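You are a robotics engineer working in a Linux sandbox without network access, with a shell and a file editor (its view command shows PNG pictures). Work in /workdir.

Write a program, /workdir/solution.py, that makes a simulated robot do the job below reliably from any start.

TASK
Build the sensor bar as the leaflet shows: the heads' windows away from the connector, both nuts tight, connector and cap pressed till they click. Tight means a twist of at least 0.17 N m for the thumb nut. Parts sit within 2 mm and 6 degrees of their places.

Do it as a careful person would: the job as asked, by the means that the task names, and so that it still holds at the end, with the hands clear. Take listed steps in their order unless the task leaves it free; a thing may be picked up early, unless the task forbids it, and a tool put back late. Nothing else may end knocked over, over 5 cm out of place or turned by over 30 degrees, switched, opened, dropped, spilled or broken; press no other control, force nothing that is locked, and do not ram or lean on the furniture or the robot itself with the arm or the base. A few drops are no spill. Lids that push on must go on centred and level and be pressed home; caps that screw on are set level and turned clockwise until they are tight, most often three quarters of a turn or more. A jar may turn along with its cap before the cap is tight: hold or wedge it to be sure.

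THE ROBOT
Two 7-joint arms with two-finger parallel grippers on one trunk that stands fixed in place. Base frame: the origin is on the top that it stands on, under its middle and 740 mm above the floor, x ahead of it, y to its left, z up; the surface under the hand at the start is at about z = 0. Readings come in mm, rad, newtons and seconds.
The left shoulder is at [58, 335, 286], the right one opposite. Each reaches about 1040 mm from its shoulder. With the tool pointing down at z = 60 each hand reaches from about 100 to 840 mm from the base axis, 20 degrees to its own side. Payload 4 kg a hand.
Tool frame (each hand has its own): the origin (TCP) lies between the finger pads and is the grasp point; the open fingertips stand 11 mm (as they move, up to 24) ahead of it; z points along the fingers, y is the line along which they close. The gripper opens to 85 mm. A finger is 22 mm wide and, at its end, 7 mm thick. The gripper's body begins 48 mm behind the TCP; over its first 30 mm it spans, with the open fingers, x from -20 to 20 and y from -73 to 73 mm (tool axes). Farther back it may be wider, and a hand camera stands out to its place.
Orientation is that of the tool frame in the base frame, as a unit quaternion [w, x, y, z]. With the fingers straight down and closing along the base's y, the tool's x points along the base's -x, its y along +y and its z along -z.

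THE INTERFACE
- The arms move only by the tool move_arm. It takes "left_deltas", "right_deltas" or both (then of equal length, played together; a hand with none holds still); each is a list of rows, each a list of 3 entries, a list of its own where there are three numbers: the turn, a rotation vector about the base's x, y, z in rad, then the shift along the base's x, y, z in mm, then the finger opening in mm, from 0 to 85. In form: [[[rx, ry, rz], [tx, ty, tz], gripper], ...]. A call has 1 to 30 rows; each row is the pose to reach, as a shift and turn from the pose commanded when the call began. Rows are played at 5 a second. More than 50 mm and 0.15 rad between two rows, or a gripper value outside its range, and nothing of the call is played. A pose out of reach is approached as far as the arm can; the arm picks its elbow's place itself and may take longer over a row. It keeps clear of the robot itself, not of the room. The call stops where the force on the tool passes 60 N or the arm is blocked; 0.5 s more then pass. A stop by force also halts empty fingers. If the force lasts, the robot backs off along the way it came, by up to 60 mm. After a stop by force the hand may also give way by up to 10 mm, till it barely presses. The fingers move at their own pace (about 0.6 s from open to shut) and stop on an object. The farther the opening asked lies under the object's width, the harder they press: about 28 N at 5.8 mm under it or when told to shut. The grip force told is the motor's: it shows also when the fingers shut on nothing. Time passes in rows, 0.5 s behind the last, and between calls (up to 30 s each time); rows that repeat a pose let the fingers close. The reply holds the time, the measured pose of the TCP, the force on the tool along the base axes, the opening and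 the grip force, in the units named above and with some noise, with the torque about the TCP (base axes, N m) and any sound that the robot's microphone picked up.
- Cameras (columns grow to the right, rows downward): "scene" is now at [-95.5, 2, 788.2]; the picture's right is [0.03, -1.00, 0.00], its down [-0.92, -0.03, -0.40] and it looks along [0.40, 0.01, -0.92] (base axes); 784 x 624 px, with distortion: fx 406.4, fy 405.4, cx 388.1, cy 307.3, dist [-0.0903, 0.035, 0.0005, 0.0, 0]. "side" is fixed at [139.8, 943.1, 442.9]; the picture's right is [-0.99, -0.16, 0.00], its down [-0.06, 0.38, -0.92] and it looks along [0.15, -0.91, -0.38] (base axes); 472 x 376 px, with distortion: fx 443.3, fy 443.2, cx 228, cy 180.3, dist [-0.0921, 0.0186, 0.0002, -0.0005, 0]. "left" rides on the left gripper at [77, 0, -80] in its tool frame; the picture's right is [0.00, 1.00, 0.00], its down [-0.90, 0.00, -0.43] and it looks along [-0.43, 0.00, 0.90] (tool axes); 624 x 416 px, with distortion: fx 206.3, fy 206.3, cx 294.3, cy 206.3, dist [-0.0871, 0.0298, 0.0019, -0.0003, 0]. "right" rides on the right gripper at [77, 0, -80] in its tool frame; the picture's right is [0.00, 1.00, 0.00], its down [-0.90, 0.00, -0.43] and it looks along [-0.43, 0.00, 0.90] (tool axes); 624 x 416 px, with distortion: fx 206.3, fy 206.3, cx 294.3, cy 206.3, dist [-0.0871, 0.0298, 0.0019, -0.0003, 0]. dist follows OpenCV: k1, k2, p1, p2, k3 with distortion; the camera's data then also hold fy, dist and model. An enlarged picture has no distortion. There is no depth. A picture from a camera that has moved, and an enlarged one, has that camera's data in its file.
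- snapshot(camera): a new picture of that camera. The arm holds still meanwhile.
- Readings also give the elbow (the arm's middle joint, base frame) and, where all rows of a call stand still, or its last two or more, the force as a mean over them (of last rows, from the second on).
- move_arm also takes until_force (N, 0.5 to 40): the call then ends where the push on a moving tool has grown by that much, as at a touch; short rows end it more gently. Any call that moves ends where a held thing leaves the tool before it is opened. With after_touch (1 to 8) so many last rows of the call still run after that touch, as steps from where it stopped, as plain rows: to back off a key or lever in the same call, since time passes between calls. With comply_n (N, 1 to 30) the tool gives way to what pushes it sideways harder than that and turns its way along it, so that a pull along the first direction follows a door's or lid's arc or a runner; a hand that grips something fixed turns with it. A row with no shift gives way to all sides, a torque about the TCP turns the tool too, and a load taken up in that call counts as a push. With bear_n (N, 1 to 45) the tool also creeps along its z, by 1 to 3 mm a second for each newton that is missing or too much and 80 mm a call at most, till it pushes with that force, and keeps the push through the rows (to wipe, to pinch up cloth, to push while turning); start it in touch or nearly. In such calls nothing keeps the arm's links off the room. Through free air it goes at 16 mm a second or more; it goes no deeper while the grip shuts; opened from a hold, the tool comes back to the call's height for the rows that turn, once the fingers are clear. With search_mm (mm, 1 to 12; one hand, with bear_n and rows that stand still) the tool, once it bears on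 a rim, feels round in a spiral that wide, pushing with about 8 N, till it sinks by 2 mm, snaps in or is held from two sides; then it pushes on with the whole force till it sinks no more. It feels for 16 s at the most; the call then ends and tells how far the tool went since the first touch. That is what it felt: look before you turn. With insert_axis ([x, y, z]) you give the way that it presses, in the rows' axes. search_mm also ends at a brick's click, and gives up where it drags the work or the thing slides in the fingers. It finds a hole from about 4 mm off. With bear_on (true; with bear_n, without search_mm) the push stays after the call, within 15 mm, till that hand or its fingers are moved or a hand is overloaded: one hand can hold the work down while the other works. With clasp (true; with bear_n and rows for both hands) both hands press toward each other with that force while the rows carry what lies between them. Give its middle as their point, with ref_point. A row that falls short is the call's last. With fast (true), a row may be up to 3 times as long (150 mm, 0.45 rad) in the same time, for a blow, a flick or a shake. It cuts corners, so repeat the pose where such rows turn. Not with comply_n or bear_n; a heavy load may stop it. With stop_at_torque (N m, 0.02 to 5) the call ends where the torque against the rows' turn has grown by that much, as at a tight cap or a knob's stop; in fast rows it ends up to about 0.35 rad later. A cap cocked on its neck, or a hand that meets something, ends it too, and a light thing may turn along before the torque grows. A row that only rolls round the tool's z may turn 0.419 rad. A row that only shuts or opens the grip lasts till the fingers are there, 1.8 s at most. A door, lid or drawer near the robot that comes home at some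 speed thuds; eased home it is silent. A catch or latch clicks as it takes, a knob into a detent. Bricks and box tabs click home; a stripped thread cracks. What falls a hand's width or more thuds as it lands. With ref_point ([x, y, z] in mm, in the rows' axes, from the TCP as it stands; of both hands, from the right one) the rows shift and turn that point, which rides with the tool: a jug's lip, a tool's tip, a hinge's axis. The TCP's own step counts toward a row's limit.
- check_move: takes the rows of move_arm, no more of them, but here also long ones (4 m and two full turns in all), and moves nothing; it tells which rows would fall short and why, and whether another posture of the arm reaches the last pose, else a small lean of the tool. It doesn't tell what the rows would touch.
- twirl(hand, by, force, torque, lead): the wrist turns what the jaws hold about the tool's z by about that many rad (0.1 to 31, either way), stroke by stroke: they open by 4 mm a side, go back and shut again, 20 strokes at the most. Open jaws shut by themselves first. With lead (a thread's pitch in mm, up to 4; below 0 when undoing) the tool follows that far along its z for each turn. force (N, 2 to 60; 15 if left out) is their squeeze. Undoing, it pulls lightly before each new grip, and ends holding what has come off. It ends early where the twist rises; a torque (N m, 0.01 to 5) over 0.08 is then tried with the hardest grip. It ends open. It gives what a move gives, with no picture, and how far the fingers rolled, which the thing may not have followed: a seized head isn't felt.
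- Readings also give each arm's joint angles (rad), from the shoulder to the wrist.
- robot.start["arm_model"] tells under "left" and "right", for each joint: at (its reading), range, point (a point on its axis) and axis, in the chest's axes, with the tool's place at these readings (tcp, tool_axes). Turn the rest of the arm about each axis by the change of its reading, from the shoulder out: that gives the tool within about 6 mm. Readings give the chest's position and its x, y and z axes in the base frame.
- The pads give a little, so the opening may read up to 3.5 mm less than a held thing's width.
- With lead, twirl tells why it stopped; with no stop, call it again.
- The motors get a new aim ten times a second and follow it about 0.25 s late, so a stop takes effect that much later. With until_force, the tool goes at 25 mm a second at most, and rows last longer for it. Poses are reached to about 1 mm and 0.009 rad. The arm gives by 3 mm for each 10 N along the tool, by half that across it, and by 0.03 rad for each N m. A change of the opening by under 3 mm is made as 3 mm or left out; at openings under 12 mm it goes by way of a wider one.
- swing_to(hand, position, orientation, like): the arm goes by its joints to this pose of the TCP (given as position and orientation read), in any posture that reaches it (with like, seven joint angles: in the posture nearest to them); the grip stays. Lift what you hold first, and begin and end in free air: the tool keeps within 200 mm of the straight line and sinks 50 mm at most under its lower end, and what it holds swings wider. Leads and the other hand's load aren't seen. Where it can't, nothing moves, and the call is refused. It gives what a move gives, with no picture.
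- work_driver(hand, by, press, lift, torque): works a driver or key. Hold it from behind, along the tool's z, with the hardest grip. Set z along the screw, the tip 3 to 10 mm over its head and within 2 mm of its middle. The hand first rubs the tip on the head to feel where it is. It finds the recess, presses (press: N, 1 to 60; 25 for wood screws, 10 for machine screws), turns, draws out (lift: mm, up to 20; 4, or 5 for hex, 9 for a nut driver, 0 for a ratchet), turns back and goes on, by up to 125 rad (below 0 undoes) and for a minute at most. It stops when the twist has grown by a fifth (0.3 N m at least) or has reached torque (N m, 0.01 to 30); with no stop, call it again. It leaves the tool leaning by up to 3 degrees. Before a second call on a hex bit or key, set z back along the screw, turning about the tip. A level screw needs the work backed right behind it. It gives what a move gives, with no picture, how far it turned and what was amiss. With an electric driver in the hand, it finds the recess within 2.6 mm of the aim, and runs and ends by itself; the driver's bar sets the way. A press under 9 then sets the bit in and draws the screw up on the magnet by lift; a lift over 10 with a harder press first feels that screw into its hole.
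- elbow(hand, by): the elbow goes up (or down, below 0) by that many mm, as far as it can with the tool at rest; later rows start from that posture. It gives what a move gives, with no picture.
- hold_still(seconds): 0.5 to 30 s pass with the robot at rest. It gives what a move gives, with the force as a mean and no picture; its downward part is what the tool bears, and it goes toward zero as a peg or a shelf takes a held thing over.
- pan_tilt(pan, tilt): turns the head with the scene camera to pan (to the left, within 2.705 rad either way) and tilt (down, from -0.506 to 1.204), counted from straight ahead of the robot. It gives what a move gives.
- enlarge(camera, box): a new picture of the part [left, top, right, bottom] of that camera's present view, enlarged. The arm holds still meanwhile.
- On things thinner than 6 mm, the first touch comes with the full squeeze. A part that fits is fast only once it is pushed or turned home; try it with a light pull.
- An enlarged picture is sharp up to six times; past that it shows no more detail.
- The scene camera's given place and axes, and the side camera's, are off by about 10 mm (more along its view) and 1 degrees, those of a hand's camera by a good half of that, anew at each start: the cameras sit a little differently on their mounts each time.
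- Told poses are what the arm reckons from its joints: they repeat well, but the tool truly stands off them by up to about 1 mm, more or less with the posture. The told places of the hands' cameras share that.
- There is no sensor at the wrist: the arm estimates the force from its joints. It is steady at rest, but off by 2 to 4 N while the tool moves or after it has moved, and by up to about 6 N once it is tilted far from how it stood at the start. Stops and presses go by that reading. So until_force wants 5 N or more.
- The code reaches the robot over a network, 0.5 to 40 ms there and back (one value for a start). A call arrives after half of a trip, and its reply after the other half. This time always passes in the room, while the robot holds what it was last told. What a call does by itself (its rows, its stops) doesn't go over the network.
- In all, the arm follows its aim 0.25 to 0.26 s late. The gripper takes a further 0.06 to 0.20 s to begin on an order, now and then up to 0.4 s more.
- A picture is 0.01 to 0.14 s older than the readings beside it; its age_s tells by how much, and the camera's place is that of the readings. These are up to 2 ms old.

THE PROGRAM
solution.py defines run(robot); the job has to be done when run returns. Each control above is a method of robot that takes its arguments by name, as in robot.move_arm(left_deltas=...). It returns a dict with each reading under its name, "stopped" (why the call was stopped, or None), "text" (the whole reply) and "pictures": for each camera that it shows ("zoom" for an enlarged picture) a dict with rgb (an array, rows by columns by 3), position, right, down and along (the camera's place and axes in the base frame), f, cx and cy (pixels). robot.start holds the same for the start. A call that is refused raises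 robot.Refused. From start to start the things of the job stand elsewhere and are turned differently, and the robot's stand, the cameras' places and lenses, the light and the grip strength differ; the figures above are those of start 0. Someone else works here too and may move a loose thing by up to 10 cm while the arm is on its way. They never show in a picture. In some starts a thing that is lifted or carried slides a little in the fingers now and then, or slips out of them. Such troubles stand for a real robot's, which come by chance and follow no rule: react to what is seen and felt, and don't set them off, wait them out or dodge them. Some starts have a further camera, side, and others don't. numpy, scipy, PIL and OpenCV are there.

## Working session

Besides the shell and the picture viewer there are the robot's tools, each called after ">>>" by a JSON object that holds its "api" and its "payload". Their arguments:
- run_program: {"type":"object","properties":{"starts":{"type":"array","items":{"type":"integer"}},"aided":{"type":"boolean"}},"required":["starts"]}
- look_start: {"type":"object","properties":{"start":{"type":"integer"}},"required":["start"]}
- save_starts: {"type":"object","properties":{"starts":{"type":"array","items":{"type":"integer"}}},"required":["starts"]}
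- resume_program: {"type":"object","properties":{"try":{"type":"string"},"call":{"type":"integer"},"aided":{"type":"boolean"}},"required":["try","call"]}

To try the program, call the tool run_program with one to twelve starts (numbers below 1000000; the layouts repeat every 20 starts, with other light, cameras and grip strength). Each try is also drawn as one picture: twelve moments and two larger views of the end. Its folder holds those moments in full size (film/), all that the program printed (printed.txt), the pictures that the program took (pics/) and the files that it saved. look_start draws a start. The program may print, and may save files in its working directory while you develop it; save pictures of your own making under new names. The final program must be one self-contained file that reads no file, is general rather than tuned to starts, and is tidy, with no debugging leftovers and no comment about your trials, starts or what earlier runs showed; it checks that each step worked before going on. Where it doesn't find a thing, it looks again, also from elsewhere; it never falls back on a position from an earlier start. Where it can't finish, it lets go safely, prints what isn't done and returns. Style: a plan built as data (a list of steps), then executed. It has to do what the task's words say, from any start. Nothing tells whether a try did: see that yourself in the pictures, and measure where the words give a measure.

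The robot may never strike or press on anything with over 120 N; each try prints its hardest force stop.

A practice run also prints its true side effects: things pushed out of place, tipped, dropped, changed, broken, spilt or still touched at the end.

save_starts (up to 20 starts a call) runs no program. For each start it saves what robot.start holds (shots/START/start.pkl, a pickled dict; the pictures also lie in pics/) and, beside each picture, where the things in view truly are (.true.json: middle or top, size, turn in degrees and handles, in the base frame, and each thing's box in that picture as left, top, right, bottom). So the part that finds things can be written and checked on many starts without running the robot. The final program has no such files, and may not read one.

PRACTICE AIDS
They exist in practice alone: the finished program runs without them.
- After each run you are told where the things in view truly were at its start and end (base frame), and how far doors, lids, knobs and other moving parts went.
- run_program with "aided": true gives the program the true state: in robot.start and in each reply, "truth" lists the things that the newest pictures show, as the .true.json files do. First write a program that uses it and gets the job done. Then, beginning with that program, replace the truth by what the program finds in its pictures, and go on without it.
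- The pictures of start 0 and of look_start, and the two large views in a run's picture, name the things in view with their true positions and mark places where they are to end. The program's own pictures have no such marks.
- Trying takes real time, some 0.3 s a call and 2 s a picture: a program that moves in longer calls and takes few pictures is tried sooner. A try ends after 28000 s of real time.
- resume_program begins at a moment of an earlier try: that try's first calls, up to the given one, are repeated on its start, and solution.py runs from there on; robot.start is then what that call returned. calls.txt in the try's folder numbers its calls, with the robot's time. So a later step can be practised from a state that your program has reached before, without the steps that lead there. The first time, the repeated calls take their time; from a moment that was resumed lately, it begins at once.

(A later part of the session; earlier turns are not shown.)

```bash
cd /workdir && wc -l src/*.py && cat src/a_head.py src/b_shapes.py src/d_kinds.py
```

```text
  102 src/a_head.py
  148 src/b_shapes.py
  219 src/c_vision.py
  151 src/d_kinds.py
  270 src/e_arm.py
  106 src/f_room.py
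  365 src/g_bench.py
  410 src/h_hands.py
   83 src/i_plan.py
 1854 total
"""Builds the sensor bar with two arms.

Parts are found by matching their shapes to the pictures, taken with a grasp
that is planned against what stands around, measured in the fingers, and set in
under force control. Lengths are in mm, angles in rad, poses are 4 x 4 frames.
"""
import collections
import contextlib
import copy
import functools
import itertools
import operator
import re
from dataclasses import dataclass, field, replace

import cv2
import numpy as np
from numpy.linalg import inv, norm
from scipy.ndimage import gaussian_filter1d, maximum_filter
from scipy.optimize import least_squares
from scipy.spatial import ConvexHull
from scipy.spatial.transform import Rotation

DEG = np.pi / 180


class Trouble(Exception):
    """A move or a check has failed; the step may be tried again."""


class NoWay(Trouble):
    """An arm can't get there; it has touched nothing."""


def persist(action, choices):
    """Tries an action with each of these choices till it works."""
    for choice in choices[:-1]:
        with contextlib.suppress(Trouble):
            return action(choice)
    return action(choices[-1])


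# ---------------------------------------------------------------- frames

def frame(place=(0, 0, 0), axes=None):
    pose = np.eye(4)
    pose[:3, 3] = place
    if axes is not None:
        pose[:3, :3] = axes
    return pose


def shift(x=0, y=0, z=0):
    return frame((x, y, z))


def rotation(vector):
    return cv2.Rodrigues(np.array(vector, float))[0]


def rotvec(axes):
    return Rotation.from_matrix(axes[:3, :3]).as_rotvec()


def turn(x=0, y=0, z=0):
    return frame(axes=rotation((x, y, z)))


def carry(pose, points):
    return np.asarray(points, float) @ pose[:3, :3].T + pose[:3, 3]


def nudge(pose, step):
    """The pose shifted by step[:3] and turned about its origin by step[3:]."""
    return frame(pose[:3, 3] + step[:3], rotation(step[3:]) @ pose[:3, :3])


def between(start, end):
    """The step that nudges start into end."""
    return np.r_[end[:3, 3] - start[:3, 3], rotvec(end[:3, :3] @ start[:3, :3].T)]


def apart(one, other):
    return norm(one[:3, 3] - other[:3, 3])


def angle_between(one, other):
    return norm(between(one, other)[3:])


def heading(pose, axis=0):
    return np.arctan2(pose[1, axis], pose[0, axis])


def flattened(pose):
    """The pose with its place and heading, level on the bench."""
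    return shift(*pose[:2, 3]) @ turn(z=heading(pose))


def unit(vectors):
    return vectors / (norm(vectors, axis=-1, keepdims=True) + 1e-9)


# ---------------------------------------------------------------- shapes

def tint(red, green, blue):
    """The way in colour space from grey to this colour; it counts twice as much as light."""
    colour = np.array([red, green, blue], float)
    return 2 * unit(colour - colour.mean())


ANY = np.zeros(3)
LIGHT = unit(np.ones(3))
DARK = -LIGHT
BLUE, GREEN, RED = tint(50, 80, 130), tint(50, 96, 55), tint(126, 50, 50)
YELLOW, PURPLE = tint(144, 128, 55), tint(88, 55, 112)
ORANGE, BRASS = tint(183, 103, 42), tint(137, 107, 41)
STEEL = -2 * BLUE                   # it mirrors the bench, so a faint edge counts more
MAT = np.array([135, 150, 175])     # the bench's colour, by which pictures are balanced


def circle(radius, z, x=0, y=0, corners=32):
    angles = np.arange(corners) * 2 * np.pi / corners
    return np.c_[x + radius * np.cos(angles), y + radius * np.sin(angles), np.full(corners, z)]


def oblong(length, width, z, x=0, y=0, corner=0.01):
    a, b, c = length / 2, width / 2, corner
    half = np.array([[a, c - b], [a, b - c], [a - c, b], [c - a, b]])
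    return np.c_[np.r_[half, -half] + (x, y), np.full(8, z)]


class Solid:
    """A convex body. Its outline differs from what lies behind by `shade`."""

    def __init__(self, points, shade=None, planes=None):
        self.points, self.shade, self.planes = np.asarray(points, float), shade, planes
        if planes is None:
            self.planes = np.unique(ConvexHull(self.points).equations.round(5), axis=0)

    def moved(self, pose):
        return Solid(carry(pose, self.points), self.shade, self.planes @ inv(pose))

    @property
    def broad(self):
        """Whether things may lie on it."""
        return np.ptp(self.points[:, :2], axis=0).max() > 60

    def hides(self, eye, points, grown):
        """Which of the points lie behind this body, seen from the eye."""
        height = self.planes[:, :3] @ eye + self.planes[:, 3] - grown
        slope = self.planes[:, :3] @ (points - eye).T + 1e-12
        cross = -height[:, None] / slope
        enters = np.where(slope < 0, cross, 0).max(0)
        leaves = np.where(slope > 0, cross, 1).min(0)
        return enters < leaves

    def distance(self, points):
        """How far outside the points are, at least."""
        return (self.planes[:, :3] @ points.T + self.planes[:, 3:]).max(0)


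def slab(length, width, low, high, shade=None, x=0, y=0, corner=0.01):
    return Solid(np.r_[oblong(length, width, low, x, y, corner),
                       oblong(length, width, high, x, y, corner)], shade)


def lathed(rings, shade=None, x=0, y=0):
    return Solid(np.concatenate([circle(radius, z, x, y) for z, radius in rings]), shade)


def box_creases(length, width, low, high):
    corners = np.array(list(itertools.product((-1, 1), repeat=3)))
    half, middle = np.array([length, width, high - low]) / 2, (0, 0, (low + high) / 2)
    return [(np.array([a, b]) * half + middle, np.diag(a)[a == b])
            for a, b in itertools.combinations(corners, 2) if (a == b).sum() == 2]


@dataclass
class Shape:
    """Convex bodies with the lines that show on them."""
    solids: list
    marks: list = field(default_factory=list)       # closed lines, with their inside's shade
    creases: list = field(default_factory=list)     # fine lines, with the normals of their faces

    def moved(self, pose):
        return Shape([solid.moved(pose) for solid in self.solids],
                     [(carry(pose, line), shade) for line, shade in self.marks],
                     [(carry(pose, line), normals @ pose[:3, :3].T) for line, normals in self.creases])

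    def __add__(self, other):
        return Shape(self.solids + other.solids, self.marks + other.marks, self.creases + other.creases)

    def points(self):
        return np.concatenate([solid.points for solid in self.solids])

    def girth(self):
        """About the length of its outline."""
        return 3 * np.ptp(self.points, axis=0).max()


# The bar's frame: x along it toward the connector, from midway between the studs.
STUDS, SEATS, POCKETS, SOCKET = (-82, 82), (-54, -18, 18, 54), (-50, -14, 22, 58), 110
BASE_TOP, STUD_TOP, PITCH = 19, 60, 1

JIG = Shape(
    [slab(280, 80, 0, 15, x=15, corner=3),
     Solid(np.r_[oblong(224.6, 46.4, 15, 15), oblong(222, 44, BASE_TOP, 15, corner=3)], unit(BLUE / 2 + DARK))]
    + [lathed([(BASE_TOP, 3), (STUD_TOP - 2, 3), (STUD_TOP, 2)], x=x) for x in STUDS],
    [(circle(1.95, 18, 15 + x, y), DARK) for x in (-128, 128) for y in (-28, 28)]
    + [(circle(6.3, BASE_TOP, SOCKET), DARK), (oblong(280, 80, 15, 15, corner=3), ANY)])
TRAY = Shape([slab(220, 170, 0, 12.4, -BLUE, corner=6), slab(190, 8, 12.4, 19, y=-58)],
             [(circle(6.5, 12.4, 30, 58), DARK)])
RACK = Shape([slab(12, 140, 0, 12, DARK, x) for x in (-60, 60)] + [slab(120, 12, 0, 3.5, DARK)])
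LEAFLET = Shape([slab(420, 297, -2, 0, LIGHT, y=148.5).moved(shift(z=6) @ turn(x=60 * DEG)),
                 Solid([(x, y, z) for x in (-209, 209) for y, z in ((3, 0), (150, 258), (193, 0))])])
BOARD = Shape(
    [slab(214, 40, 0, 2, GREEN, x=15, corner=3), slab(143.6, 26, 2, 10.3, -GREEN, corner=1)],
    [(circle(3.3, 2, x), -GREEN) for x in STUDS] + [(circle(6.25, 2, SOCKET), -GREEN)]
    + [(oblong(23.4, 15.4, 10.3, x), DARK) for x in POCKETS])
BAFFLE = Shape(
    [slab(184, 40, 0, 24, DARK, corner=3)],
    [(circle(3.5, 24, x), 2 * DARK) for x in STUDS] + [(circle(8.6, 24, x), 2 * DARK) for x in SEATS])
COVER = Shape(
    [slab(184, 40, 0, 8, ANY, corner=3)],
    [(circle(3.5, 8, x), DARK) for x in STUDS] + [(circle(7.25, 8, x), ANY) for x in SEATS])
HEAD = Shape(
    [Solid(np.concatenate([oblong(19.9, 11.9, z) for z in (0, 10)]
                          + [oblong(21, 13, z, corner=0.55) for z in (0.55, 9.45)]), ANY)],
    [(oblong(8.85, 8.25, 10.1, -4), DARK), (oblong(6.25, 5.8, 10.1, -4), unit(BLUE / 2 + LIGHT)),
     (oblong(7.5, 6.3, 10.1, 5.55, -2.45), ANY)],
    box_creases(20.5, 12.5, 0.25, 9.8))
CONNECTOR = Shape(
    [lathed([(0, 5), (1, 6), (8.5, 6)], STEEL), lathed([(8.5, 9.5), (13.6, 9.5)], STEEL),
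     lathed([(13.6, 5.8), (27, 5.8), (28, 5)], STEEL)],
    [(circle(4.5, 28), DARK)],
    [(circle(radius, z), np.zeros((0, 3))) for z, radius in ((0, 5), (8.5, 9.5), (13.6, 9.5))])
NUT = Shape(
    [lathed([(3, 11.6), (14, 11.6)], BRASS), lathed([(0, 7), (3, 7)], BRASS)],
    [(circle(3.55, 14), DARK), (circle(3.55, 0)[::-1], DARK)],
    [(circle(radius, z), np.zeros((0, 3))) for z, radius in ((0, 7), (3, 11.6), (14, 11.6))])
CAP = Shape([lathed([(0, 8.5), (13, 8.5), (14, 7.6)], ORANGE)], [(circle(6.3, 0)[::-1], DARK)])


def lens_shape(shade):
    return Shape([lathed([(0, 8.1), (8.5, 8.1)], shade),
                  lathed([(8.5, 6.6), (15.1, 6.6), (16, 5.7)], shade)])



# ---------------------------------------------------------------- kinds of things

UPRIGHT, UPSIDE_DOWN = np.eye(4), turn(x=np.pi)
ON_SIDE, ON_END = turn(x=np.pi / 2), turn(y=np.pi / 2)
ROUND = [(UPRIGHT, 0), (ON_SIDE, 180), (inv(ON_SIDE), 180), (UPSIDE_DOWN, 0)]
BOXY = [(rest, 360) for rest in (UPRIGHT, UPSIDE_DOWN, ON_SIDE, inv(ON_SIDE), ON_END, inv(ON_END))]
# Ways to lean on something, for long, round and boxy things.
LEANING = [(turn(x=roll * DEG) @ turn(y=pitch * DEG), 360) for roll, pitch in
           ((0, 5), (0, -5), (0, 11), (0, -11), (0, 18), (0, -18), (22, 0), (-22, 0))]
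ROUND_LEANING = [(turn(x=tilt * DEG), 360) for tilt in (22, 45, 68, 112, 135, 158)]
BOXY_LEANING = [(turn(x=30 * DEG) @ turn(z=yaw * DEG) @ rest, 360)
                for rest, _ in BOXY for yaw in (0, 90, 180, 270)]
LYING = (3, 3, 0.25, 0.003, 0.003, 0.1)     # how unsure the pose of a thing on a level is


@dataclass
class Kind:
    """What a thing looks like, how it may lie, and how it is taken."""
    shape: Shape
    rests: list             # ways to lie, each with the turn in degrees that repeats it
    level: float = 0        # the height that it is laid out at
    hold: tuple = None      # the fingertips' height on it, and its width there
    tipping: float = 0.6    # the fingertips' height on it when it has been stood up
    offsets: tuple = (0, 4, -4, 7, -7)      # how far off its middle the fingers may sit
    hue: float = None

    def __post_init__(self):
        self.size = np.ptp(self.shape.points, axis=0).max()
        self.middle = (self.shape.points.min(0) + self.shape.points.max(0)) / 2
        self.repeat = self.rests[0][1]
        self.long = bool(self.size > 100)
        self.all_rests = self.rests + ([] if self.long else BOXY_LEANING if self.repeat else ROUND_LEANING)

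    def lying(self, rest):
        """A resting pose with the middle over the origin and the lowest point on it."""
        x, y, _ = carry(rest, self.middle)
        return shift(-x, -y, -carry(rest, self.shape.points)[:, 2].min()) @ rest

    def poses(self, rest, grain):
        step = min(15, 4 * grain / self.size / DEG)
        return [turn(z=yaw * DEG) @ self.lying(rest[0]) for yaw in np.arange(0, max(rest[1], 1), step)]


def lens_kind(shade, hue):
    return Kind(lens_shape(shade), ROUND, hold=(9.1, 13), tipping=-3.3, hue=hue)


KINDS = {
    "baffle": Kind(BAFFLE, [(UPRIGHT, 180)] + LEANING[::2], hold=(4, 40), offsets=(0, 12, -12, 24, -24)),
    "board": Kind(BOARD, [(UPRIGHT, 360)] + LEANING, 12, hold=(2.6, 26), offsets=(0, 12, -12)),
    "cover": Kind(COVER, [(UPRIGHT, 180)] + LEANING[::2], 12, hold=(1, 40), offsets=(0, 12, -12)),
    "tray": Kind(TRAY, [(UPRIGHT, 360)]),
    "head": Kind(HEAD, BOXY, 19, hold=(4.5, 13), tipping=-1),
    "red lens": lens_kind(RED, 0),
    "green lens": lens_kind(GREEN, 143),
    "yellow lens": lens_kind(YELLOW, 53),
    "purple lens": lens_kind(PURPLE, 261),
    "nut": Kind(NUT, ROUND, hold=(6, 24), offsets=(0,), hue=39),
    "cap": Kind(CAP, ROUND, hold=(2, 17), hue=25),
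    "connector": Kind(CONNECTOR, ROUND + [(turn(x=105.4 * DEG), 360)], hold=(14.2, 12)),
}


@dataclass(eq=False)
class Thing:
    """A loose thing, and where it was last seen."""
    name: str
    pose: np.ndarray

    @property
    def kind(self):
        return KINDS[self.name]

    @property
    def shape(self):
        return self.kind.shape.moved(self.pose)

    @property
    def middle(self):
        return carry(self.pose, self.kind.middle)

    @property
    def level(self):
        return self.shape.points[:, 2].min()

    @property
    def upright(self):
        return self.pose[2, 2] > 0.7


def has_hue(colours, hue):
    hsv = cv2.cvtColor(colours / 255, cv2.COLOR_RGB2HSV)
    return (hsv[..., 1] > 0.3) & (abs((hsv[..., 0] - hue + 180) % 360 - 180) < 8)


def coloured(kind, pose, view):
    """Whether the picture has the thing's own colour inside its outline."""
    points = edges(kind.shape, pose, view.pose[:3, 3], 2)[0]
    points = 0.7 * points + 0.3 * carry(pose, kind.middle)
    points = points[view.shows(points)]
    columns, rows = np.round(view.project(points)).astype(int).T
    return len(points) > 0 and has_hue(view.plain[None, rows, columns], kind.hue).mean() > 0.5


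def spot(kind, view, place, half, level, rests, keep):
    """Rough poses of a kind of thing at this level, within `half` of a place, with scores."""
    if kind.hue is not None and has_hue(view.plain[::2, ::2], kind.hue).sum() < 10:
        return []
    grain = 3.0 if kind.long else 1.5 if max(half) > 20 else 0.7
    floor = shift(place[0], place[1], level)
    plane = floor @ shift(z=kind.middle[2])
    found = []
    for rest in rests:
        poses = [floor @ pose for pose in kind.poses(rest, grain)]
        found += match(kind.shape, poses, view, plane, half, grain, keep)
    return [(score, pose) for score, pose in found
            if score > 0.3 and view.shows(carry(pose, [kind.middle]))[0]
            and (kind.hue is None or coloured(kind, pose, view))]


def refine(thing, views, reach=4):
    """The fit of a thing as it is thought to lie or, if that is clearly better, tilted or raised."""
    plain = fit(thing.kind.shape, thing.pose, views, LYING, reach)
    free = fit(thing.kind.shape, plain.pose, views, (4, 4, 4, 0.12, 0.12, 0.1), reach + 2 * thing.kind.long)
    lifted = np.array([replace(thing, pose=found.pose).shape.points[:, 2] for found in (plain, free)])
    lifted = lifted[1] - lifted[0]
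    possible = -1.5 < replace(thing, pose=free.pose).level - thing.level < 5 and 2 < abs(lifted).max() < 15
    return free if possible and free.score > 0.45 and free.support > 1.15 * plain.support else plain


def confirm(kind, rough, views, count=1):
    """The best few fits among rough poses, each for a thing of its own."""
    fits = []
    for score, pose in sorted(rough, key=lambda item: -item[0])[:40]:
        seeing = [view for view in views if view.shows(carry(pose, kind.shape.points)).mean() > 0.3]
        if seeing:
            tilt = 0.12 * (abs(pose[2, :3]).max() < 0.95)      # only a thing that leans may lean more or less
            found = fit(kind.shape, pose, seeing, (3, 3, 0.5, tilt, tilt, 0.1), 5 if kind.long else 2.5)
            was, now = (carry(one, kind.shape.points)[:, 2].min() for one in (pose, found.pose))
            found.pose[2, 3] += was - now
            detail = max(1, seeing[0].scale(pose[:3, 3]))
            found.support = (score + detail * found.support) / (1 + detail) + 0.03 * (pose[2, 2] > 0.7)
            fits.append(found)
    best = []
    for found in sorted(fits, key=SUPPORT, reverse=True):
        middle = carry(found.pose, kind.middle)
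        if found.support > 0.42 and all(norm(middle - carry(other.pose, kind.middle)) > 12 for other in best):
            best.append(found)
    return best[:count]
```

```bash
cd /workdir && cat src/g_bench.py
```

```text
# ---------------------------------------------------------------- the bench and what is on it

def hand_eye(views, sightings, guess):
    """A camera's mount error, the pose of the jig that it saw, and how well they agree (mm).

    sightings: for each view, the jig's pose as it was seen there.
    """
    marks = oblong(256, 56, 17, 15)[::2]

    def unpack(state):
        return nudge(np.eye(4), state[:6]), nudge(guess, np.r_[state[6:8], 0, 0, 0, state[8]])

    def misses(state):
        mount, pose = unpack(state)
        found = []
        for view, seen in zip(views, sightings):
            a, b = (carry(inv(camera) @ thing, marks) for camera, thing in
                    ((view.told @ mount, pose), (view.pose, seen)))
            found.append(a[:, :2] - b[:, :2] * a[:, 2:] / b[:, 2:])
        return np.r_[np.ravel(found), state[:6] * (0.02, 0.02, 0.02, 10, 10, 10)]

    best = least_squares(misses, np.zeros(9), loss="soft_l1", f_scale=0.4)
    return *unpack(best.x), np.sqrt(np.mean(best.fun[:-6] ** 2))


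def jig_turned(jig, yaw, z=0):
    return jig @ shift(15, 0, z) @ turn(z=yaw * DEG) @ shift(-15)


def solve_mount(views, jig):
    """A camera's mount error and the jig's pose, from several views of the jig."""
    poses = [jig_turned(jig, yaw, z) for yaw in (-3, -1.5, 0, 1.5, 3) for z in range(-30, 31, 5)]
    rough = [match(JIG, poses, view, jig @ shift(15, 0, 15), (44, 44), 2)[0][1] for view in views]
    for reach in (5, 2):
        fits = [fit(JIG, pose, [view], (5, 5, 5, 0.03, 0.03, 0.03), reach) for pose, view in zip(rough, views)]
        good = [(view, found.pose) for view, found in zip(views, fits) if found.score > 0.55]
        if len(good) < 4:
            raise Trouble("the jig isn't seen well enough")
        mount, jig, miss = hand_eye(*zip(*good), jig)
        for view in views:
            view.pose = view.told @ mount
        jig = max((jig, jig_turned(jig, 180)), key=lambda pose: fit(JIG, pose, views, LYING, 1).score)
        rough = [jig] * len(views)
    if miss > 1:
        raise Trouble("the views of the jig disagree")
    return mount, jig


def area(place, half, low=0, high=1):
    return slab(2 * half[0], 2 * half[1], low, high, x=place[0], y=place[1]).points


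def around(shape, margin):
    """The corners of a box with this margin around a shape."""
    low, high = shape.points.min(0), shape.points.max(0)
    return area((low + high) / 2, (high - low) / 2 + margin, low[2], high[2] + margin / 2)


# Views of the jig for a hand's camera: the place along the bar, height, yaw and lean.
CALIBRATION = [(15, 150, 0, 0), (-25, 170, 90, 0), (95, 130, 0, 0), (15, 170, 0, 25),
               (-65, 130, 0, 0), (55, 170, -90, 0)]
# How far from upright a camera looks at a thing, with the tool's lean: the best first.
FACING = [[(30, 0)], [(30, -20), (25, 20)], [(40, -35), (12, 35)], [(50, -45), (-25, 55)]]
# Places to look down on an arm's half of the bench from: ahead, and outward from the bar.
SWEEP = [(200, 150), (460, 150), (460, 450), (200, 450)]
BY_THE_MAST = [(30, 220)]
BENCH = 650                     # how far the bench reaches to either side of the bar
LIKELY, SURE = 0.45, 0.72       # how much support it takes to believe in a thing


class Bench:
    """The robot at its bench, with what it knows of the things there."""

    def __init__(self, robot):
        self.robot = robot
        self.arms = [Arm(robot, "left"), Arm(robot, "right")]
        self.parked = set()
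        self.leaflet = [slab(300, 2000, 0, 270, x=720)]     # anywhere at the back, till it is seen
        self.rack = []
        self.bar = None             # the bar's pose
        self.done = []              # the steps whose parts are in place
        self.things = []            # all that is loose, the last handled first
        self.failures = []          # the tool's poses at which nothing was got hold of
        self.lost = {}              # where a thing that has gone was last known to be

    def to_do(self):
        return [step for step in PLAN if step not in self.done]

    def built(self, but=None):
        """The jig with all that is in place, in the bar's frame."""
        return sum((step.shape for step in self.done if step is not but), JIG)

    def solids(self, but=None):
        built = [] if self.bar is None else self.built().moved(self.bar).solids
        return self.leaflet + self.rack + built + [
            solid for thing in self.things if thing is not but for solid in thing.shape.solids]

    # getting about

    def other(self, arm):
        return self.arms[1 - self.arms.index(arm)]

    def room(self, arm, but=None):
        """The room that an arm has while the other one is parked."""
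        other = self.other(arm)
        return Room(arm, other, rest_posture(other), self.solids(but))

    def follow(self, arm, goals):
        """Takes the arm to the first of these postures that it has a free way to."""
        other, hand = self.other(arm), arm.outline()
        room = Room(arm, other, other.joints, self.solids())
        for index, goal in enumerate(goals):
            route = goal is not None and room.spare(goal, hand) > 0 and room.route(arm.joints, goal, hand)
            if route and arm.swings(route):
                return index
        raise NoWay(f"the {arm.side} arm finds no free way")

    def park(self, arm):
        if arm not in self.parked:
            self.follow(arm, [rest_posture(arm)])
            self.parked.add(arm)

    def enter(self, arm, goals):
        """Parks the other arm, then goes to one of these postures; tells to which."""
        if goals:
            self.park(self.other(arm))
            self.parked.discard(arm)
        return self.follow(arm, goals)

    def travel(self, arm, poses):
        """Takes the tool to whichever of these poses is the easiest to reach."""
        goals = [joints for pose in poses for joints in itertools.islice(arm.postures(pose), 2)]
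        self.enter(arm, sorted(goals, key=arm.effort))

    def convey(self, arm, goals):
        """Carries the load low over the bench to over one of these postures; tells to which."""
        arm.go(shift(z=15) @ arm.aim, 8)
        room, hand, air = self.room(arm), arm.outline(), 12 + 0.05 * arm.load.kind.size
        ways = []
        for bow, (index, goal) in itertools.product(BOWS, enumerate(goals)):
            stops = room.skim(arm.joints, goal, bow, hand, air)
            if stops:
                heights = [arm.chain(joints)[2][2, 3] for joints in stops]
                ways.append((max(heights) + 5 * len(stops), heights[0], stops[1:], index))
                if max(heights) < 125:
                    break
        if ways:
            _, height, stops, index = min(ways, key=operator.itemgetter(0))
            arm.go(shift(z=height - arm.pose[2, 3]) @ arm.aim, 15)
            if arm.swings(stops):
                return index
        arm.go(room.lowest(arm.aim, hand, 50), 15)
        return self.follow(arm, [arm.solve(room.lowest(arm.chain(goal)[2], hand, 50), goal) for goal in goals])

    def nearest_arms(self, place):
        return sorted(self.arms, key=lambda arm: abs(norm(place[:2] - arm.foot[:2]) - 400)
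                      + 80 * (arm in self.parked))

    def face(self, place, distance, side=0):
        """Brings a hand's camera to look at a place aslant, from a side where nothing hides it."""
        solids = self.solids()
        while any(solid.distance(place[None])[0] < 0 for solid in solids):
            place = place + (0, 0, 5)
        solids = [solid for solid in solids if solid.distance(place[None])[0] > 12]
        for angles, arm in itertools.product(FACING, self.nearest_arms(place)):
            poses = []
            for yaw, (slant, lean) in itertools.product(np.arange(0, 360, 45) + 20 * side, angles):
                eye = place + carry(turn(z=yaw * DEG) @ turn(y=-slant * DEG), (0, 0, distance))
                if not any(solid.hides(eye, place[None], 8)[0] for solid in solids):
                    poses.append(above(eye, yaw * DEG, lean * DEG) @ frame(-CAMERA[:3, 3]))
            with contextlib.suppress(NoWay):
                self.travel(arm, poses)
                return arm
        raise NoWay("no camera gets there")

    # the first look round

    def find_jig(self):
        """Finds the jig and the leaflet, roughly, with the head's camera."""
        for arm in self.arms:
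            self.park(arm)
        for pan in (0, 0.3, -0.3, 0.6, -0.6):
            self.robot.pan_tilt(pan=pan, tilt=1.16)
            lens = self.robot.snapshot(camera="scene")["pictures"]["scene"]
            box = box_around(lens, View(lens, np.eye(4)).told, area((425, 425 * pan), (275, 550), 0, 270))
            view = View(self.robot.enlarge(camera="scene", box=box)["pictures"]["zoom"], np.eye(4))
            poses = [jig_turned(shift(315), yaw) for yaw in range(-180, 180, 5)]
            jig = max((fit(JIG, pose, [view], (9, 9, 9, 0.02, 0.02, 0.05), 8) for _, pose in
                       match(JIG, poses, view, shift(330, 0, 15), (200, 550), 4, keep=3)), key=SCORE)
            leaflet = max((fit(LEAFLET, shift(x, jig.pose[1, 3] + y) @ turn(z=-90 * DEG), [view],
                               (60, 60, 5, 0.01, 0.01, 0.2), 60)
                           for x in (470, 540) for y in range(-300, 301, 50)), key=SCORE)
            if jig.score > 0.6 and leaflet.score > 0.55:
                self.bar, self.sheet = flattened(jig.pose), flattened(leaflet.pose)
                self.leaflet = LEAFLET.moved(shift(-10) @ self.sheet).solids
                return
        raise Trouble("the jig and the leaflet aren't found")

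    def calibrate(self, arm, rise):
        """Measures how a hand's camera sits, and its colour cast, on the jig."""
        views, arm.gains, arm.mount_error = [], 1, np.eye(4)
        for along, height, yaw, lean in CALIBRATION:
            with contextlib.suppress(NoWay):
                self.travel(arm, [above(carry(self.bar, (along, 0, height + rise)),
                                        heading(self.bar) + (yaw + 90) * DEG, lean * DEG)])
                views.append(arm.look(carry(self.bar, area((15, 0), (165, 65), 0, 20))))
        arm.mount_error, arm.bar = solve_mount(views, self.bar)
        self.bar = arm.bar
        arm.gains = MAT / np.median([np.median(view.plain.reshape(-1, 3), 0) for view in views], 0)

    def sweep(self, arm, places, aside):
        """Views from above of this arm's half of the bench, each with the place it looks at."""
        views = []
        for x, y in places:
            place = np.array([x + aside, self.bar[1, 3] + (y + aside) * arm.outward])
            with contextlib.suppress(NoWay):
                self.travel(arm, [above((*place, 350), (yaw + aside) * DEG) for yaw in (0, 180)])
                views.append((arm.look(area(place, (170, 200))), place))
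        return views

    def survey(self, aside):
        """Finds the jig, gets to know the hands' cameras, and finds all that is laid out."""
        self.find_jig()
        views = []
        for arm in self.arms:
            persist(functools.partial(self.calibrate, arm), (0, 25, 50))
            views += self.sweep(arm, SWEEP, aside)
        found = fit(LEAFLET, self.sheet, [view for view, _ in views], (20, 20, 1, 0.005, 0.005, 0.1), 40)
        if found.score > 0.6:
            self.leaflet = LEAFLET.moved(found.pose).solids
        for name, kind in KINDS.items():
            count = max(1, sum(step.name == name for step in PLAN))
            rests = kind.rests[:1] if kind.repeat else kind.rests
            self.things += self.search(name, views, (190, 280), [kind.level], rests, count)
        self.find_rack([view.behind(self.solids()) for view, _ in views])

    def find_rack(self, views):
        """Finds the rack under the long parts that lie on it."""
        guesses = [shift(*thing.middle[:2]) @ turn(z=heading(thing.pose)) @ shift(y=side * 40)
                   for thing in self.things if thing.kind.long and thing.kind.level for side in (-1, 1)]
        fits = [fit(RACK, guess, views, (9, 9, 0, 0, 0, 0.03), 12) for guess in guesses]
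        self.rack = RACK.moved(max(fits, key=SUPPORT).pose).solids if fits else []

    # keeping track

    def could_lie(self, thing, solids):
        """Whether a thing is in a seat of its own, or else lies on something and within nothing."""
        if any(apart(self.bar @ step.seat, thing.pose) < 8 for step in self.to_do() if step.name == thing.name):
            return True
        under = np.r_[skin(thing.shape), [thing.middle]] * (1, 1, 0) + (0, 0, thing.level)
        borne = thing.level < 1 or any(solid.broad and solid.distance(under).min() < 2 for solid in solids)
        return borne and all(solid.distance(thing.middle[None])[0] > 0 for solid in solids)

    def search(self, name, views, half, levels, rests, count=1, but=None):
        """The likeliest things of a kind in these pictures, of those that aren't known yet."""
        kind, solids = KINDS[name], self.solids(but)
        views = [(view.behind(solids), place) for view, place in views]
        rough = [(score, pose) for (view, place), level in itertools.product(views, levels)
                 for score, pose in spot(kind, view, place, half, level, rests, count + 2)
                 if abs(pose[1, 3] - self.bar[1, 3]) < BENCH
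                 and (len(levels) == 1 or self.could_lie(Thing(name, pose), solids))]
        return [Thing(name, found.pose) for found in confirm(kind, rough, [view for view, _ in views], count)]

    def levels_near(self, name, place, half):
        """The heights that a thing may have come to lie at, near a place."""
        levels = {0} | {step.seat[2, 3] for step in self.to_do()
                        if step.name == name and apart(self.bar, frame(place)) < half + 140}
        for solid in self.solids():
            top = solid.points[:, 2].max()
            if solid.broad and solid.distance(np.array([[*place[:2], top]]))[0] < half:
                levels.add(round(top))
        return [level for level in sorted(levels) if level < 60 and level - 1 not in levels]

    def evidence(self, thing, pose, view):
        found = fit(thing.kind.shape, pose, [view.behind(self.solids(thing))], LYING, 4)
        return found.support if found.score > 0.35 else 0

    def update(self, thing, view, anew=False):
        """Finds a thing in a view, where it was or nearby; gives the support that it has there."""
        kind, place, best = thing.kind, thing.middle, self.evidence(thing, thing.pose, view)

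        def look(half, levels, rests, need):
            for found in self.search(thing.name, [(view, place)], (half, half), levels, rests, but=thing):
                evidence = self.evidence(thing, found.pose, view)
                if evidence > need:
                    thing.pose = found.pose
                    return evidence
            return best

        if anew or best < LIKELY:
            best = look(9, [thing.level], kind.rests[:1] if kind.long else kind.rests, max(best - 0.1, LIKELY))
        if best < LIKELY:
            best = look(130, self.levels_near(thing.name, place, 130), kind.rests, max(best + 0.2, LIKELY))
        place, solids = thing.middle, self.solids(thing)
        may_lean = not kind.long and any(solid.distance(place[None])[0] < kind.size for solid in solids)
        if anew and may_lean and refine(thing, [view.behind(solids)]).score < 0.7:
            best = look(16, self.levels_near(thing.name, place, 20), kind.all_rests, max(1.1 * best, LIKELY))
        return best

    def examine(self, thing, side):
        """Looks at a thing and its neighbours; gives the support that it has from close by."""
        try:
            arm = self.face(thing.middle, 280 if thing.kind.long else 210, side)
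        except NoWay:
            return 0
        wide = arm.look(around(thing.shape, 130))
        for other in sorted(self.things, key=lambda other: -other.kind.size):
            points = other.shape.points
            near = min(solid.distance(points).min() for solid in thing.shape.solids) < 110
            if other is not thing and near and wide.behind(self.solids(other)).shows(points).mean() > 0.4:
                self.update(other, wide)
        self.update(thing, wide)
        close = arm.look(around(thing.shape, 14))
        evidence = self.update(thing, close, anew=True)
        found = refine(thing, [close.behind(self.solids(thing))])
        if evidence > LIKELY and (angle_between(found.pose, thing.pose) > 2 * DEG or apart(found.pose, thing.pose) > 2):
            thing.pose = found.pose
        return evidence

    def seek(self, name, side):
        """What might be a thing that has gone: first round its last place, then all over the bench."""
        kind, place = KINDS[name], self.lost.get(name)
        if place is not None:
            with contextlib.suppress(NoWay):
                view = self.face(place * (1, 1, 0), 300, side).look(area(place, (170, 170)))
                levels = self.levels_near(name, place, 170)
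                yield from self.search(name, [(view, place)], (170, 170), levels, kind.rests, 2)
        views = [view for arm in self.arms for view in self.sweep(arm, SWEEP + BY_THE_MAST, 30 * side)]
        for levels in {0, kind.level}, self.levels_near(name, self.bar[:3, 3], 1000):
            yield from self.search(name, views, (190, 280), levels, kind.rests, 3)

    def failures_at(self, thing):
        return [tool for tool in self.failures
                if norm(tool[:2, 3] - thing.middle[:2]) < 15 + thing.kind.size / 4]

    def candidates(self, name):
        """What to examine for a thing of this kind, and from which side: first where it is known to be."""
        known = [thing for thing in self.things if thing.name == name]
        if len(known) >= sum(step.name == name for step in self.to_do()):
            self.things.remove(known[0])
            self.lost[name] = known[0].middle
            yield from ((replace(known[0]), side) for side in (0, 1))
        yield from ((thing, side) for side in (0, 1) for thing in self.seek(name, side))

    def locate(self, name):
        """The likeliest thing of this kind, seen from close by."""
        known, found = [thing.middle for thing in self.things if thing.name == name], []
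        for thing, side in self.candidates(name):
            self.things.insert(0, thing)
            try:
                evidence = self.examine(thing, side + len(self.failures))
            finally:
                self.things.remove(thing)
            expected = any(norm(thing.middle - place) < 12 for place in known)
            credit = evidence + 0.3 * expected - 0.15 * len(self.failures_at(thing))
            if evidence > LIKELY:
                found.append((credit, thing))
                if credit > SURE:
                    break
        if not found:
            raise Trouble(f"no {name} is found")
        self.things.insert(0, max(found, key=operator.itemgetter(0))[1])
        return self.things[0]
```

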